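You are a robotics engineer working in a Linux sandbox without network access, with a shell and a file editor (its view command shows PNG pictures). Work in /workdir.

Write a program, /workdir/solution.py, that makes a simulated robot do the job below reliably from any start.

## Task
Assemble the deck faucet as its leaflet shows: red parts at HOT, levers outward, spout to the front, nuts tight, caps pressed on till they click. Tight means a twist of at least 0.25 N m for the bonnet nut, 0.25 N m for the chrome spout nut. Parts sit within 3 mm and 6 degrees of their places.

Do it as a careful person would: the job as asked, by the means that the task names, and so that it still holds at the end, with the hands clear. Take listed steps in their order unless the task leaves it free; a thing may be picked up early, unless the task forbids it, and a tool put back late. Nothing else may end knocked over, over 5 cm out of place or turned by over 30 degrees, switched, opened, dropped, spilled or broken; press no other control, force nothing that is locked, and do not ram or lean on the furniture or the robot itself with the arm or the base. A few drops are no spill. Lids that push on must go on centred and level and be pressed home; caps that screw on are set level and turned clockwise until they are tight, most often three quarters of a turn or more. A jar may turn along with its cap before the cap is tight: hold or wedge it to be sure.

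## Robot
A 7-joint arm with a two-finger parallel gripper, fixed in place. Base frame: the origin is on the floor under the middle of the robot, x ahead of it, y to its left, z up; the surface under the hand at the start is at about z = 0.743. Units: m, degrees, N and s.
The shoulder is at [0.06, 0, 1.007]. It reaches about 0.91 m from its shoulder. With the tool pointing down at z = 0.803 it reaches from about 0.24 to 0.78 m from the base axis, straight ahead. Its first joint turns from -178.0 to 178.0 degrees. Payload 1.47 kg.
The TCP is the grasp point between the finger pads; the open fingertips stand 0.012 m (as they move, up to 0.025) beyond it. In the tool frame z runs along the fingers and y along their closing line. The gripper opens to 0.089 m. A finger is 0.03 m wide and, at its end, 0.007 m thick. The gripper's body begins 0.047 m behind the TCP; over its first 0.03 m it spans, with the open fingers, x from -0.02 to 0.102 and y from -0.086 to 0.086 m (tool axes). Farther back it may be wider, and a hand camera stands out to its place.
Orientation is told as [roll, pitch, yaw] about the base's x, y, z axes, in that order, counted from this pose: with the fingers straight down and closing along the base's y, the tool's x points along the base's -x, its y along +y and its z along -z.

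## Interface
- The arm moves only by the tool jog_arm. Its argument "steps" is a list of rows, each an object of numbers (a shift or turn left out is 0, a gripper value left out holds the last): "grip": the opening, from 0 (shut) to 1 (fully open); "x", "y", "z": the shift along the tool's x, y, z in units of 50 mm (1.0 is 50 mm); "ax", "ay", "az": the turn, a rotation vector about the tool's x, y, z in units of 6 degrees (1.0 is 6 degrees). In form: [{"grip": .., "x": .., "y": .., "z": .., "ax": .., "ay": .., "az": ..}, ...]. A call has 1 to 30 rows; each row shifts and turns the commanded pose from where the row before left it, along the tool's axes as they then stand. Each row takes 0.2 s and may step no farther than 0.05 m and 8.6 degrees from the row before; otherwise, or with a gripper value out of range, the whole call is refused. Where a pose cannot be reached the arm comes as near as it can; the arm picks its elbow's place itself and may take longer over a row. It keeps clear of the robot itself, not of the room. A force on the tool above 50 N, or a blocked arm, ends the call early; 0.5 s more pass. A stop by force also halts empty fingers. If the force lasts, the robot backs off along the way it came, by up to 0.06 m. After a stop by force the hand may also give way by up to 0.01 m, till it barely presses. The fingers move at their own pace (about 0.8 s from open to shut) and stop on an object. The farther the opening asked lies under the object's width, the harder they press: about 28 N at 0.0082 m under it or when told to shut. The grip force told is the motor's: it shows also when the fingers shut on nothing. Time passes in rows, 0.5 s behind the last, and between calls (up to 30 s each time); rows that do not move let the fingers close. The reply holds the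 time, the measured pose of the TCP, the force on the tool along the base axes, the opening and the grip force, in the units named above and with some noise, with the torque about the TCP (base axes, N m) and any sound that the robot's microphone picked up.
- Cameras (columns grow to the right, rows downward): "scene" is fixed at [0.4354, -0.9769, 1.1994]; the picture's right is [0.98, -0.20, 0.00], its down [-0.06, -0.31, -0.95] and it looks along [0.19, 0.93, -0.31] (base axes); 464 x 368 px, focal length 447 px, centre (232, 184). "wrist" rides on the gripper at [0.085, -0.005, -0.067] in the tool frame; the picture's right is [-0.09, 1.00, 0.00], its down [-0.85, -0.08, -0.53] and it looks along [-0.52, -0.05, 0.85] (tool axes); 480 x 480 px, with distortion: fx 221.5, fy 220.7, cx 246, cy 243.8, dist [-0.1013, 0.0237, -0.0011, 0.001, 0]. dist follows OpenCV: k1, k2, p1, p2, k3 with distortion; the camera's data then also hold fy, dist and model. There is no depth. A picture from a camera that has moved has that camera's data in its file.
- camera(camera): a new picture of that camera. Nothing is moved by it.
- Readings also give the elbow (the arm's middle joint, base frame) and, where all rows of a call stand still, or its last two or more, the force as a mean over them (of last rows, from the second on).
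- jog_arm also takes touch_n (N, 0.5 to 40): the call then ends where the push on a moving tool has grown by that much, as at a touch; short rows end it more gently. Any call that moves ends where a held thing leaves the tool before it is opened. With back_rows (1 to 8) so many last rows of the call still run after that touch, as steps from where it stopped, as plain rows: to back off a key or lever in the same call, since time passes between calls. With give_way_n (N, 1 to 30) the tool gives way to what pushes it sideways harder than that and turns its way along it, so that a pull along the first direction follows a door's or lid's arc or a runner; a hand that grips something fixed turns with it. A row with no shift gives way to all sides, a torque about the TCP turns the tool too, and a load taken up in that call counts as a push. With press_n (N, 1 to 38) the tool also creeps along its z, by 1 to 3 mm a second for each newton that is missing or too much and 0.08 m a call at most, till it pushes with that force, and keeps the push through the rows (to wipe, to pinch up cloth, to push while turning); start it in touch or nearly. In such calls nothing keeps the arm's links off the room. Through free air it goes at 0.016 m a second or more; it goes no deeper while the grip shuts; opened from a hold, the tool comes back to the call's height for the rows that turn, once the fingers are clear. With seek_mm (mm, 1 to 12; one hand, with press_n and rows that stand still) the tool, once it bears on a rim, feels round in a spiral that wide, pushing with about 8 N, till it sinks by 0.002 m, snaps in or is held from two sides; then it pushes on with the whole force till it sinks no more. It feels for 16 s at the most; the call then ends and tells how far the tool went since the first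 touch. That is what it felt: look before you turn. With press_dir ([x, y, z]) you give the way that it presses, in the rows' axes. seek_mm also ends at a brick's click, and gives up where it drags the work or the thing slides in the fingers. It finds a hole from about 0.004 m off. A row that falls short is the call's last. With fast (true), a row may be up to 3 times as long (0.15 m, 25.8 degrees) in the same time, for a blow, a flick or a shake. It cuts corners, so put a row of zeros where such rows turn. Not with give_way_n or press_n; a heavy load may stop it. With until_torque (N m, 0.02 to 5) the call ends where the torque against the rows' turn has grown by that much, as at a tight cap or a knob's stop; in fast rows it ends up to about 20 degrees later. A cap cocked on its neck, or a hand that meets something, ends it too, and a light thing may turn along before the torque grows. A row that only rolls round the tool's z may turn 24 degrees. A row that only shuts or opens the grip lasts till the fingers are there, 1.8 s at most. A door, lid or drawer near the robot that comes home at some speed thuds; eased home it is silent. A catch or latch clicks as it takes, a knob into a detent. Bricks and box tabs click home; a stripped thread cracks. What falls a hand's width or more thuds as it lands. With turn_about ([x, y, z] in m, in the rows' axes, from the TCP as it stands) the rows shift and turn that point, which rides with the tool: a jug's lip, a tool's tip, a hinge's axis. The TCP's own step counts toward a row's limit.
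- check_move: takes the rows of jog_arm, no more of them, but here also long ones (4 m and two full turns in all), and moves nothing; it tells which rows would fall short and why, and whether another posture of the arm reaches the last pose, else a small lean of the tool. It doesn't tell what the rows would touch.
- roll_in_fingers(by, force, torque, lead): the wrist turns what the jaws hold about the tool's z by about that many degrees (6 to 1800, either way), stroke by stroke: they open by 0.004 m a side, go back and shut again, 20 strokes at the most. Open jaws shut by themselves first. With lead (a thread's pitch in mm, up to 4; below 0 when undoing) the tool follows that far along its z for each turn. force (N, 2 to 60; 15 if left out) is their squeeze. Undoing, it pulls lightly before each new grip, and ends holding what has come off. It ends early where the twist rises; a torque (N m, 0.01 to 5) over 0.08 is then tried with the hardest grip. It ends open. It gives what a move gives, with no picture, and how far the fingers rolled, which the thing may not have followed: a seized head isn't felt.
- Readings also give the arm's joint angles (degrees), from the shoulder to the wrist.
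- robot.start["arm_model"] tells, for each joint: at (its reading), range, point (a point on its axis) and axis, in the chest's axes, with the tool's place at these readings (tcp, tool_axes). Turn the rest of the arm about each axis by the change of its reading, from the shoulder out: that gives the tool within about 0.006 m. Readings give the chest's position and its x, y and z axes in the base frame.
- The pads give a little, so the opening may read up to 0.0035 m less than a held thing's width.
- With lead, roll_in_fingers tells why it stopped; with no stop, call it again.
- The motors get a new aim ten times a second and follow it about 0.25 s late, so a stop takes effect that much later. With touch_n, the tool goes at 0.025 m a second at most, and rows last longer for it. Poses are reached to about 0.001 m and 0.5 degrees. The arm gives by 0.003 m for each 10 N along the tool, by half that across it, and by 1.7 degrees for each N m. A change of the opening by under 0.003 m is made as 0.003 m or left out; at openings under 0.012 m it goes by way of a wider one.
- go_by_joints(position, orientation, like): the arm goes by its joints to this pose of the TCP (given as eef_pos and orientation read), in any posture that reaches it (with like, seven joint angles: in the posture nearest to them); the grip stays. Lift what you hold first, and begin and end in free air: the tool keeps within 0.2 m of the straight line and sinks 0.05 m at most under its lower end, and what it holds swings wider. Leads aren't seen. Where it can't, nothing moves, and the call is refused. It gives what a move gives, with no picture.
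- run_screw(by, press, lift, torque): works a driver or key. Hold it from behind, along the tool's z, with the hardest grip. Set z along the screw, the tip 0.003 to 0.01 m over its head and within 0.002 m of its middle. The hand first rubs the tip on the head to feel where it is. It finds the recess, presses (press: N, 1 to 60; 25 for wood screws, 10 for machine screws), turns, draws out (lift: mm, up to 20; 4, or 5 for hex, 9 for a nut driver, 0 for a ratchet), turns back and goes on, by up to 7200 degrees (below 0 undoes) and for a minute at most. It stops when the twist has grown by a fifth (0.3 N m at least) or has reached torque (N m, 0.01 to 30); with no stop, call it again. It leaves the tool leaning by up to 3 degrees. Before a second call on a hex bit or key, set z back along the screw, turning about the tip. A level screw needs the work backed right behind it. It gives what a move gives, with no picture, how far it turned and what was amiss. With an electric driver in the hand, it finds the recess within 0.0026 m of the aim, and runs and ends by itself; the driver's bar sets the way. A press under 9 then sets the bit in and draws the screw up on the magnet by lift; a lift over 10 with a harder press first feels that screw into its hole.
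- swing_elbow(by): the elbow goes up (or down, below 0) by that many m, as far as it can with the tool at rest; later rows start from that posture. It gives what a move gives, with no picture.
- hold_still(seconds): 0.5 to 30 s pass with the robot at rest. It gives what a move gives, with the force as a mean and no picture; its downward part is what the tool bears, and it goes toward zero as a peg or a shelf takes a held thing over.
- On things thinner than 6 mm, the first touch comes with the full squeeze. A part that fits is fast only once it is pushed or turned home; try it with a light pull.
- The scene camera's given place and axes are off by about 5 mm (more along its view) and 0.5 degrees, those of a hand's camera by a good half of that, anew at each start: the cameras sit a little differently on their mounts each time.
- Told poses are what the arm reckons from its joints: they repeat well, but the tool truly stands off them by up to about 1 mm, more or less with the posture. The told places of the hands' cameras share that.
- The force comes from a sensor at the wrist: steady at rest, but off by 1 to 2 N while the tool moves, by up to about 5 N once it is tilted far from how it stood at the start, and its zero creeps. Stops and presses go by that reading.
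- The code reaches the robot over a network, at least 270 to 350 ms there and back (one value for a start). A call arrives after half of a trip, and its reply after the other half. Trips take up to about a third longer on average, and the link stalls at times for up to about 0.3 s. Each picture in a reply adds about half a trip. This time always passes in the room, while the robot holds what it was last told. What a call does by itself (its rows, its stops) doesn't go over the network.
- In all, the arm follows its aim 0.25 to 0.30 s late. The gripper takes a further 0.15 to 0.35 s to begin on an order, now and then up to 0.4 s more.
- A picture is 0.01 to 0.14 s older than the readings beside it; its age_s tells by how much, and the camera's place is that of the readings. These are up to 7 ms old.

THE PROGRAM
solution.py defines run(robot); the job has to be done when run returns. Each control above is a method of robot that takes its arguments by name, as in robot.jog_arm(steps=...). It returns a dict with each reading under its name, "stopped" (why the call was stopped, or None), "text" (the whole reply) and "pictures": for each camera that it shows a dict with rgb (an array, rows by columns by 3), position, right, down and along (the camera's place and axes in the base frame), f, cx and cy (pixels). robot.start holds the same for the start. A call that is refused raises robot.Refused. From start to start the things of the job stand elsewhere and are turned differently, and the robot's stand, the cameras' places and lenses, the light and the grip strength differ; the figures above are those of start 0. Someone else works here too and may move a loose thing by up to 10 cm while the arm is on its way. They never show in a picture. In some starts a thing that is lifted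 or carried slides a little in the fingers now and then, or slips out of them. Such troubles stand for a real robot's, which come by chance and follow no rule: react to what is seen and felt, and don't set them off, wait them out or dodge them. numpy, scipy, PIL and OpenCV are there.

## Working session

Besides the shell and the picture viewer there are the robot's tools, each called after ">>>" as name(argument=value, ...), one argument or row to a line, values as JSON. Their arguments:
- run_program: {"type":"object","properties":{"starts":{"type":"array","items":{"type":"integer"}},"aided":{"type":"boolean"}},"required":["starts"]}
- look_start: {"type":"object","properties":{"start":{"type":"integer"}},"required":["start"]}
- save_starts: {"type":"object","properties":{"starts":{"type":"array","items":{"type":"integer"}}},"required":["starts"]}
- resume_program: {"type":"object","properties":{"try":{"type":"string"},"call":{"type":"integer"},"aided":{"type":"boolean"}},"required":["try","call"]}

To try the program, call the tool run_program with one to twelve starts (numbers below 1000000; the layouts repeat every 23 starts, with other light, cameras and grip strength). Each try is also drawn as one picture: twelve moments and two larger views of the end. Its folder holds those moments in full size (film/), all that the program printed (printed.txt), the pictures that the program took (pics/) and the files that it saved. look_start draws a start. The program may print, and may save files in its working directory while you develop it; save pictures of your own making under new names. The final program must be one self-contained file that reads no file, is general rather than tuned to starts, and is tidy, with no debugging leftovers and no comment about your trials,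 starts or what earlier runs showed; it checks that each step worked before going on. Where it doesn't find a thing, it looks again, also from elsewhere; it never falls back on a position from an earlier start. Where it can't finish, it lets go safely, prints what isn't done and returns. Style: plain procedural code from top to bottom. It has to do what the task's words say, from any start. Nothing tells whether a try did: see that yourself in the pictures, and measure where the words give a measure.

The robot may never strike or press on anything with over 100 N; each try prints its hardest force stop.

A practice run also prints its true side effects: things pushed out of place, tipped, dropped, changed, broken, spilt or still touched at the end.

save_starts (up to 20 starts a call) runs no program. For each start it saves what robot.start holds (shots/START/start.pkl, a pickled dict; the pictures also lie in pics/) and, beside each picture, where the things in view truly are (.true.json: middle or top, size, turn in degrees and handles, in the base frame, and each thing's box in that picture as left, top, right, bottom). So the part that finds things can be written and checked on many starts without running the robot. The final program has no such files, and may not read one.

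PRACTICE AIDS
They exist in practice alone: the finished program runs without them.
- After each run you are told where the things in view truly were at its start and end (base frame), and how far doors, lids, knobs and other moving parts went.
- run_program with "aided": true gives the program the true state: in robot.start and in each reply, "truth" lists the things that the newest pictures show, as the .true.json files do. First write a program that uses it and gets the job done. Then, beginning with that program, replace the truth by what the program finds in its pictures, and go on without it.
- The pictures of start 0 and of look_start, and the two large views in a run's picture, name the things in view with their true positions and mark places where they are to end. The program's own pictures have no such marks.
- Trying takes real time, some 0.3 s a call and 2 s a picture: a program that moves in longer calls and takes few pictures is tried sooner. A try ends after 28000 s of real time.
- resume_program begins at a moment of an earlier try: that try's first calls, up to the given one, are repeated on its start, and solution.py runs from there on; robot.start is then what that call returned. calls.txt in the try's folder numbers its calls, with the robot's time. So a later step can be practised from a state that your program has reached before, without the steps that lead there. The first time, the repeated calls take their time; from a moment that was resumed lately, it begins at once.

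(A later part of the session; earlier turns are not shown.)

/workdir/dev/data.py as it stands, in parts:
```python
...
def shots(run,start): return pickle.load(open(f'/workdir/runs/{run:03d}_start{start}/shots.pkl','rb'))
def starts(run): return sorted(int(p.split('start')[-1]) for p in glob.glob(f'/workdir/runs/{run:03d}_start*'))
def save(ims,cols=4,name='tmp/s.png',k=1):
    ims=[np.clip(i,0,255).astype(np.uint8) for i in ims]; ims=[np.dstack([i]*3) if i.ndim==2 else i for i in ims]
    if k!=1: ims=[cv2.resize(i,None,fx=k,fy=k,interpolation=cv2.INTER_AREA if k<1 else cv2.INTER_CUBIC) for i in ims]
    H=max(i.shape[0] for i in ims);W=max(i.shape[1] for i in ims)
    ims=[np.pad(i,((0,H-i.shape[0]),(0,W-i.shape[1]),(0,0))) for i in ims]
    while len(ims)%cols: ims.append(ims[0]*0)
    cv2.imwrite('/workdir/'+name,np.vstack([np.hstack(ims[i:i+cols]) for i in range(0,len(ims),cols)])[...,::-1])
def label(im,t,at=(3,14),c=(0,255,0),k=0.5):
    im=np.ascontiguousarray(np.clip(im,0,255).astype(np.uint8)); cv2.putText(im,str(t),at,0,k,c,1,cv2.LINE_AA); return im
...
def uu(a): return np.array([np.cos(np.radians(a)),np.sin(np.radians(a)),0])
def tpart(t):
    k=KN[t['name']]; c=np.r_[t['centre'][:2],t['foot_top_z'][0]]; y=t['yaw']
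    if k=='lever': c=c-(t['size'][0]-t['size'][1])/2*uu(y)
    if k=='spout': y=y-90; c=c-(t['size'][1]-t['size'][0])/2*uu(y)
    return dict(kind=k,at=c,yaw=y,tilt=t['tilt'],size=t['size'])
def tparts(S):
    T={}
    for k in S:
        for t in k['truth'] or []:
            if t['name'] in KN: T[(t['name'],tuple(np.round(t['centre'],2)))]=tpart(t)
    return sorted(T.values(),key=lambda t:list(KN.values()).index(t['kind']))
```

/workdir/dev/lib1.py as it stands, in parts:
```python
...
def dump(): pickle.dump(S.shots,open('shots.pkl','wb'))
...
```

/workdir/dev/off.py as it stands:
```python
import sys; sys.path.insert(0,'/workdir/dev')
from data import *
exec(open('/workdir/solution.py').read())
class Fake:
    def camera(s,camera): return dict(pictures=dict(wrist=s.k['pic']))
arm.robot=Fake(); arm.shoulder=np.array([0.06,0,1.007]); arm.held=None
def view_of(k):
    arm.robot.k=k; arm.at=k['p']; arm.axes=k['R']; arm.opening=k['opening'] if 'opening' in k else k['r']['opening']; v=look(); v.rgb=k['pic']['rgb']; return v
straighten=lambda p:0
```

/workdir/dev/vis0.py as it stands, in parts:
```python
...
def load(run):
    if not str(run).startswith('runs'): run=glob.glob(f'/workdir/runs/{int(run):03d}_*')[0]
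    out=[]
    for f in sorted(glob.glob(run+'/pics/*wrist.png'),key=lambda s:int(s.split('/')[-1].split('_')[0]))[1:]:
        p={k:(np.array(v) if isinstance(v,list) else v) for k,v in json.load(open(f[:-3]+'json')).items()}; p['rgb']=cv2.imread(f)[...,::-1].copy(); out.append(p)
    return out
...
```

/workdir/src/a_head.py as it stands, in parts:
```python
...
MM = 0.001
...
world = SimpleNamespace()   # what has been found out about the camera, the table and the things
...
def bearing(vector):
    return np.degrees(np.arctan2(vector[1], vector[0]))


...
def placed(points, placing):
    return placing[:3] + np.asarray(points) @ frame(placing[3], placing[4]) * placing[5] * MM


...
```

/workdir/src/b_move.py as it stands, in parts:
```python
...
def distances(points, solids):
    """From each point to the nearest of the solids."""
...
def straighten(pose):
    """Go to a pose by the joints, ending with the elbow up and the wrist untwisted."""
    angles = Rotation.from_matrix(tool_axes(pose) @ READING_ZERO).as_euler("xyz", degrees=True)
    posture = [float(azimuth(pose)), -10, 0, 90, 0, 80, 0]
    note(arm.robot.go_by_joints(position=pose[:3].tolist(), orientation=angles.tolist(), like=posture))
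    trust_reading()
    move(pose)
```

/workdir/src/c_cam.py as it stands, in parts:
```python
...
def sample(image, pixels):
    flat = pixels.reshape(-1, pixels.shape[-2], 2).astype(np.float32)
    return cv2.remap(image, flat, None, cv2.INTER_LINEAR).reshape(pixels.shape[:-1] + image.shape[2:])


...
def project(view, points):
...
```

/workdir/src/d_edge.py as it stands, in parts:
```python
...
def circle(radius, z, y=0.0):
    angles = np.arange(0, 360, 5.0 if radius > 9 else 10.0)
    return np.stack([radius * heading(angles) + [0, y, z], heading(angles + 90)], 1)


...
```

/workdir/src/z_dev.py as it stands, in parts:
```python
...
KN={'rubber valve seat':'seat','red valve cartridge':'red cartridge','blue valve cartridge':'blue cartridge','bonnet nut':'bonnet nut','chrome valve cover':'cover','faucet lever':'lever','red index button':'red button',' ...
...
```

View /workdir/tmp/s.png

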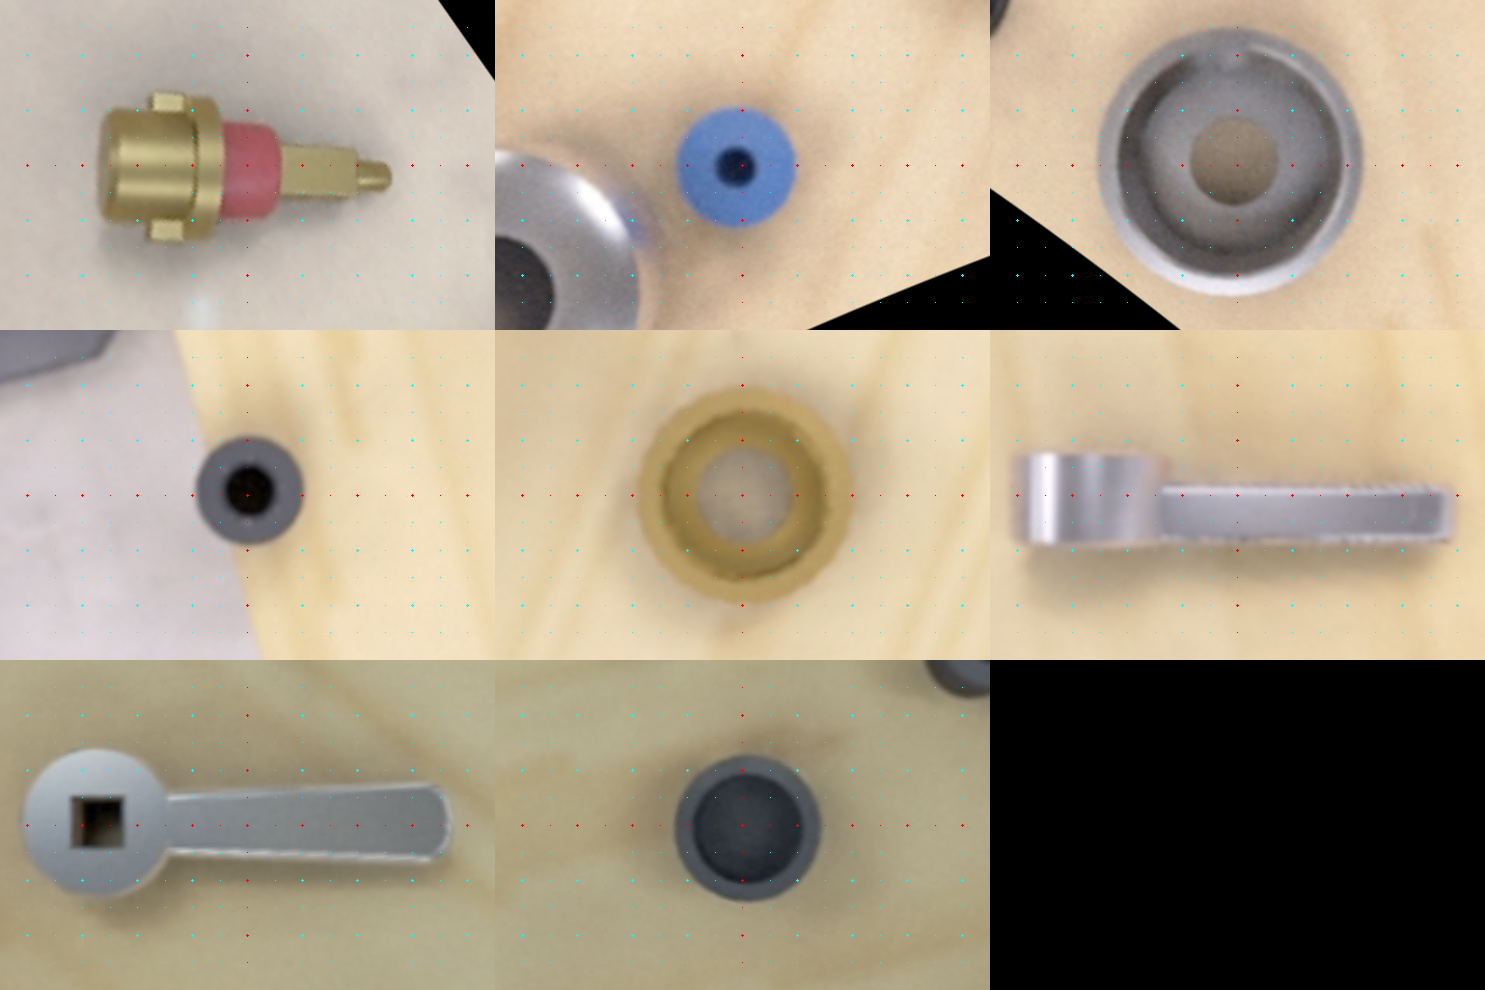

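```bash
cd /workdir && rm -f tmp/s.png && cat > dev/sets.py <<'E'
def survey_sets(runs=(16,19,20)):
    """yields (label, shots of the survey, true parts) with world set up"""
    W=pickle.load(open('/workdir/tmp/w16.pkl','rb'))
    for run in runs:
        for s in starts(run):
            D=shots(run,s)
            if run==16: vars(world).update(W[s]); S=D[3:13]; T=tparts(D)
            else:
                vars(world).update(D['world']); S=[k for k in D['shots'] if k['tag'].split('/')[0] in('survey','measure_faucet')]; T=tparts(S)
            if not any(t['kind']=='cap' for t in T) and run!=16:
                T+=[tpart(t) for k in D['shots'] for t in k['truth'] if 'dome' in t['name']][:1]
            yield '%d/%d'%(run,s),S,T
E
cat > tmp/c.py <<'E'
exec(open('dev/off.py').read()); exec(open('dev/sets.py').read())
Z={'seat':(7.3,16),'bonnet nut':(15,15),'cover':(17,31),'lever':(10,16),'red button':(5,12),'blue button':(5,12),'ring':(14.5,8),'spout nut':(13,12),'cap':(6,15),'red cartridge':(7,31),'blue cartridge':(7,31),'wood':(29,0)}
out=[]
for lab,S,T in survey_sets():
    V=[view_of(k) for k in S]; s=world.faucet[5]
    paper=[]; 
    for v in V:
        px=project(v,placed([(0.52*z,y,z) for z in range(20,200,10) for y in range(-180,181,20)],world.fixed[3][0])); paper.append(sample(v.tones,px)[sample(v.free,px)>.99])
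    paper=np.median(np.concatenate(paper),0)
    for t in T:
        if t['kind'] not in Z: continue
        for v in V:
            d=v.place-t['at']
            if d[2]/np.linalg.norm(d)<.88 or distances(np.linspace(t['at'],v.place,50),world.fixed).min()<.025: continue
            bg=np.median(sample(v.tones,project(v,t['at']+circle(50,0)[:,0]*MM)),0)
            for kind in (t['kind'],'wood'):
                r,z=Z[kind]; px=project(v,t['at']+circle(r,z)[:,0]*MM*s)
                if (sample(v.free,px)>.99).all():
                    for x in sample(v.tones,px)[::9]: out.append((lab,kind,np.r_[x,bg,world.wood,paper]))
    print(lab,world.wood.round(2),paper.round(2),end=' | ')
pickle.dump(out,open('tmp/tones.pkl','wb'))
col={'seat':(0,0,0),'cap':(0,90,0),'bonnet nut':(220,180,0),'cover':(120,120,255),'lever':(0,200,200),'spout nut':(140,140,140),'red button':(255,0,0),'blue button':(0,0,255),'ring':(255,0,255),'wood':(160,100,40),'red cartridge':(255,150,150),'blue cartridge':(80,160,255)}
ims=[np.full((600,600,3),255,np.uint8) for _ in range(3)]
import random; random.shuffle(out)
for lab,k,x in out:
    if k=='wood' and random.random()<.8: continue
    L=x[0]-x[3]; a,b=x[1:3]; aw,bw=x[1:3]-x[7:9]
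    for im,(u,w) in zip(ims,((b*330+280,200-L*230),(bw*330+330,200-L*230),(bw*330+330,400-aw*330))): cv2.circle(im,(int(u),int(w)),1,col[k],-1)
save(ims,3)
print()
for k in col:
    X=np.array([x for l,kk,x in out if kk==k]); f=lambda v:'%5.2f±%.2f'%(v.mean(),v.std())
    print('%15s'%k,len(X),'L',f(X[:,0]-X[:,3]),'Lg',f(X[:,0]-X[:,6]),'a',f(X[:,1]),'b',f(X[:,2]),'-wood',f(X[:,1]-X[:,7]),f(X[:,2]-X[:,8]),'-paper',f(X[:,1]-X[:,10]),f(X[:,2]-X[:,11]))
E
python tmp/c.py
```

```text
16/1 [4.96 0.1  0.2 ] [ 5.13 -0.   -0.05] | 16/2 [4.92 0.04 0.2 ] [ 5.06 -0.04 -0.05] | 16/3 [ 4.89 -0.    0.24] [ 5.17 -0.07 -0.01] | 16/4 [5.16 0.17 0.26] [ 5.15  0.03 -0.03] | 16/5 [4.96 0.15 0.24] [ 5.05  0.01 -0.  ] | 16/6 [5.19 0.15 0.23] [ 5.15  0.06 -0.02] | 16/7 [5.25 0.14 0.32] [5.28 0.03 0.07] | 16/8 [5.16 0.08 0.22] [ 5.27 -0.03  0.06] | 16/9 [5.09 0.09 0.4 ] [5.21 0.02 0.09] | 16/10 [5.02 0.17 0.23] [ 5.12  0.04 -0.06] | 16/11 [4.98 0.14 0.2 ] [5.12 0.04 0.01] | 16/12 [5.18 0.12 0.25] [5.34 0.02 0.  ] | 19/2 [4.92 0.04 0.2 ] [ 5.06 -0.04 -0.05] | 19/5 [4.96 0.15 0.24] [ 5.05  0.01 -0.  ] | 19/6 [5.15 0.15 0.23] [ 5.1   0.06 -0.02] | 19/13 [5.12 0.03 0.11] [ 5.36 -0.07 -0.08] | 20/14 [4.98 0.16 0.2 ] [ 5.17  0.04 -0.01] | 20/15 [5.11 0.08 0.11] [ 5.18 -0.06 -0.06] | 20/16 [5.31 0.14 0.28] [5.41 0.04 0.02] | 20/17 [4.94 0.09 0.26] [ 5.25 -0.01 -0.03] | 20/18 [5.06 0.1  0.24] [ 5.25 -0.02  0.  ] | 20/19 [5.25 0.12 0.29] [ 5.34  0.05 -0.03] | 20/20 [5.15 0.05 0.25] [ 5.29 -0.02  0.03] | 20/21 [4.97 0.07 0.3 ] [ 5.31 -0.03 -0.  ] | 
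           seat 620 L -0.79±0.17 Lg -0.78±0.17 a  0.05±0.06 b  0.06±0.08 -wood -0.05±0.03 -0.18±0.07 -paper  0.05±0.03  0.07±0.07
            cap 148 L -0.60±0.14 Lg -0.61±0.14 a -0.01±0.04 b -0.06±0.05 -wood -0.11±0.02 -0.32±0.05 -paper -0.01±0.02 -0.05±0.03
     bonnet nut 1176 L -0.24±0.17 Lg -0.25±0.18 a  0.12±0.05 b  0.49±0.08 -wood  0.02±0.04  0.26±0.07 -paper  0.12±0.03  0.50±0.07
          cover 928 L -0.08±0.31 Lg -0.11±0.30 a -0.02±0.04 b -0.04±0.05 -wood -0.12±0.02 -0.29±0.04 -paper -0.02±0.01 -0.03±0.02
          lever 928 L -0.12±0.39 Lg -0.06±0.40 a  0.01±0.04 b  0.00±0.06 -wood -0.10±0.03 -0.24±0.06 -paper  0.00±0.03  0.01±0.04
      spout nut 432 L -0.22±0.39 Lg -0.17±0.41 a  0.00±0.05 b -0.01±0.05 -wood -0.10±0.03 -0.24±0.05 -paper  0.00±0.02  0.00±0.04
     red button 336 L -0.43±0.17 Lg -0.40±0.17 a  0.70±0.15 b  0.42±0.15 -wood  0.59±0.16  0.18±0.15 -paper  0.69±0.16  0.43±0.15
    blue button 304 L -0.32±0.17 Lg -0.28±0.18 a -0.32±0.13 b -0.59±0.12 -wood -0.43±0.12 -0.83±0.12 -paper -0.32±0.12 -0.58±0.12
           ring 1512 L  0.19±0.11 Lg  0.20±0.11 a  0.01±0.04 b  0.02±0.04 -wood -0.10±0.02 -0.22±0.04 -paper  0.01±0.01  0.03±0.02
           wood 8936 L -0.06±0.12 Lg -0.04±0.14 a  0.11±0.06 b  0.24±0.09 -wood  0.00±0.03 -0.00±0.06 -paper  0.11±0.04  0.25±0.08
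  red cartridge 300 L -0.48±0.21 Lg -0.47±0.23 a  0.39±0.18 b  0.46±0.11 -wood  0.29±0.18  0.23±0.11 -paper  0.39±0.18  0.47±0.11
 blue cartridge 288 L -0.44±0.17 Lg -0.43±0.18 a  0.02±0.13 b  0.00±0.29 -wood -0.09±0.12 -0.24±0.29 -paper  0.01±0.12  0.01±0.29
```

View /workdir/tmp/s.png

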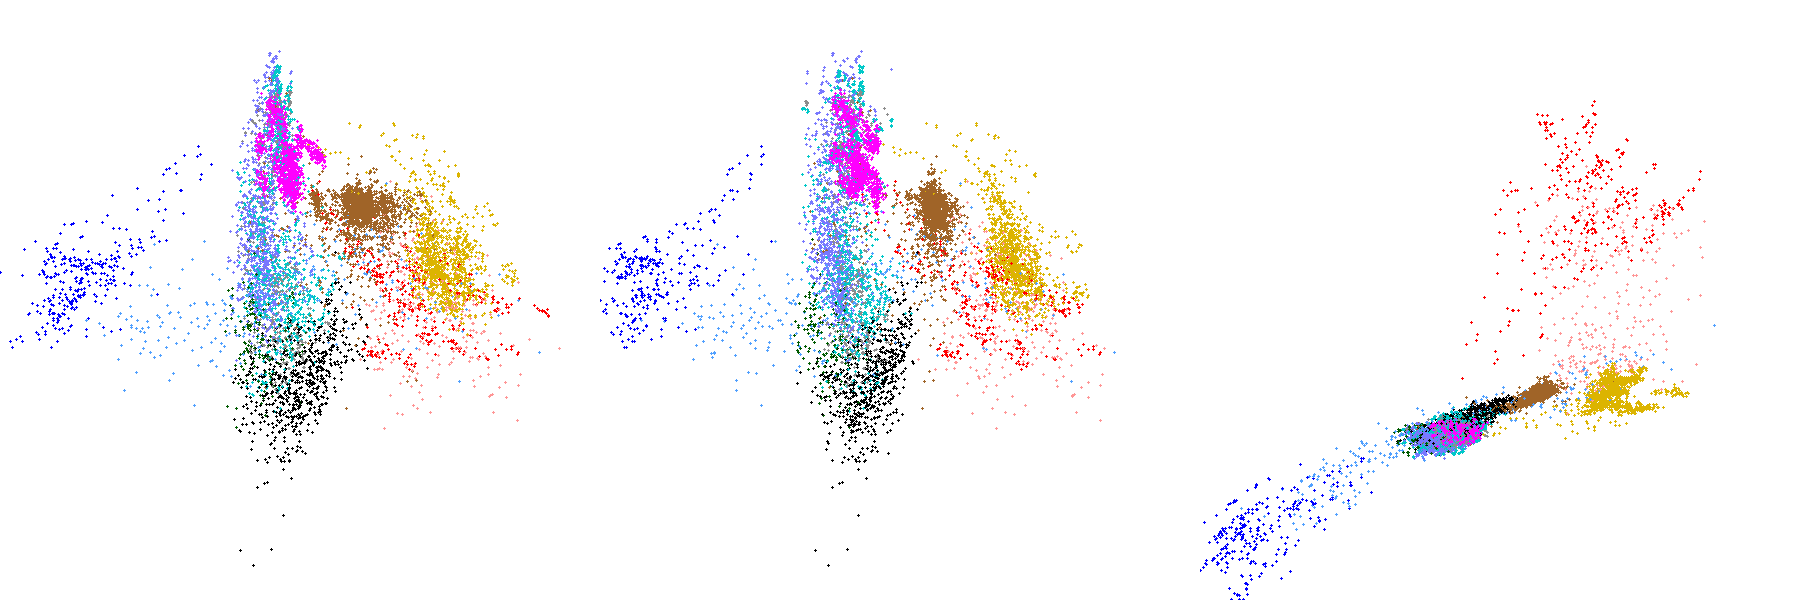

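```bash
cd /workdir && rm -f tmp/s.png && cat > tmp/c.py <<'E'
exec(open('dev/off.py').read())
best={}
for run in (19,20):
  for s in starts(run):
    D=shots(run,s); vars(world).update(D['world'])
    for k in D['shots'][13:]:
        p=k['pic']
        for t in k['truth']:
            if t['name'] not in KN or t['tilt']>2: continue
            q=tpart(t); n=q['kind'].replace('blue ','').replace('red ','')
            if n not in('spout','cap','cover','button') or q['at'][2]>world.table+.02: continue
            d=np.array(t['centre'])-p['position']; r=np.linalg.norm(d); u=d/r
            if u@p['along']<.7 or u@p['down']>(0.02 if abs(u@p['right'])<.55 else .3): continue
            sc=(abs(u@uu(q['yaw']+90)) if n=='spout' else np.hypot(*u[:2]))**2/r
            L=best.setdefault(n,[]); L.append((sc,k,q,dict(vars(world)))); L.sort(key=lambda x:-x[0]); del L[2:]
A=[];B=[]
for n,L in best.items():
  for sc,k,q,w in L:
    vars(world).update(w); v=view_of(k); d=q['at']-v.place; el=np.degrees(np.arcsin(-d[2]/np.linalg.norm(d)))
    K=4; x0,x1,z0,z1=(-25,165,-20,60) if n=='spout' else (-30,30,-25,55); yaw=q['yaw'] if n=='spout' else bearing(d)+90
    X,Z=np.meshgrid(np.arange(x0,x1,1/K),np.arange(z1,z0,-1/K))
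    im=np.ascontiguousarray(sample((255*(v.rgb/255.)**.8).astype(np.uint8),project(v,placed(np.stack([X,0*X,Z],-1),np.r_[q['at'],yaw,0,world.faucet[5]]))))
    for x in range(-20,x1,10):
        for z in range(-10,z1,10): cv2.circle(im,(int((x-x0)*K),int((z1-z)*K)),1,(255,0,0) if x==0 or z==0 else (0,255,255),-1)
    (A if n=='spout' else B).append(label(im,'el %d z%.0f t%d'%(el,1000*(q['at'][2]-world.table),q['tilt'])))
save([np.hstack(A),np.hstack(B)],1)
E
python tmp/c.py
```

```text
(no output)
```

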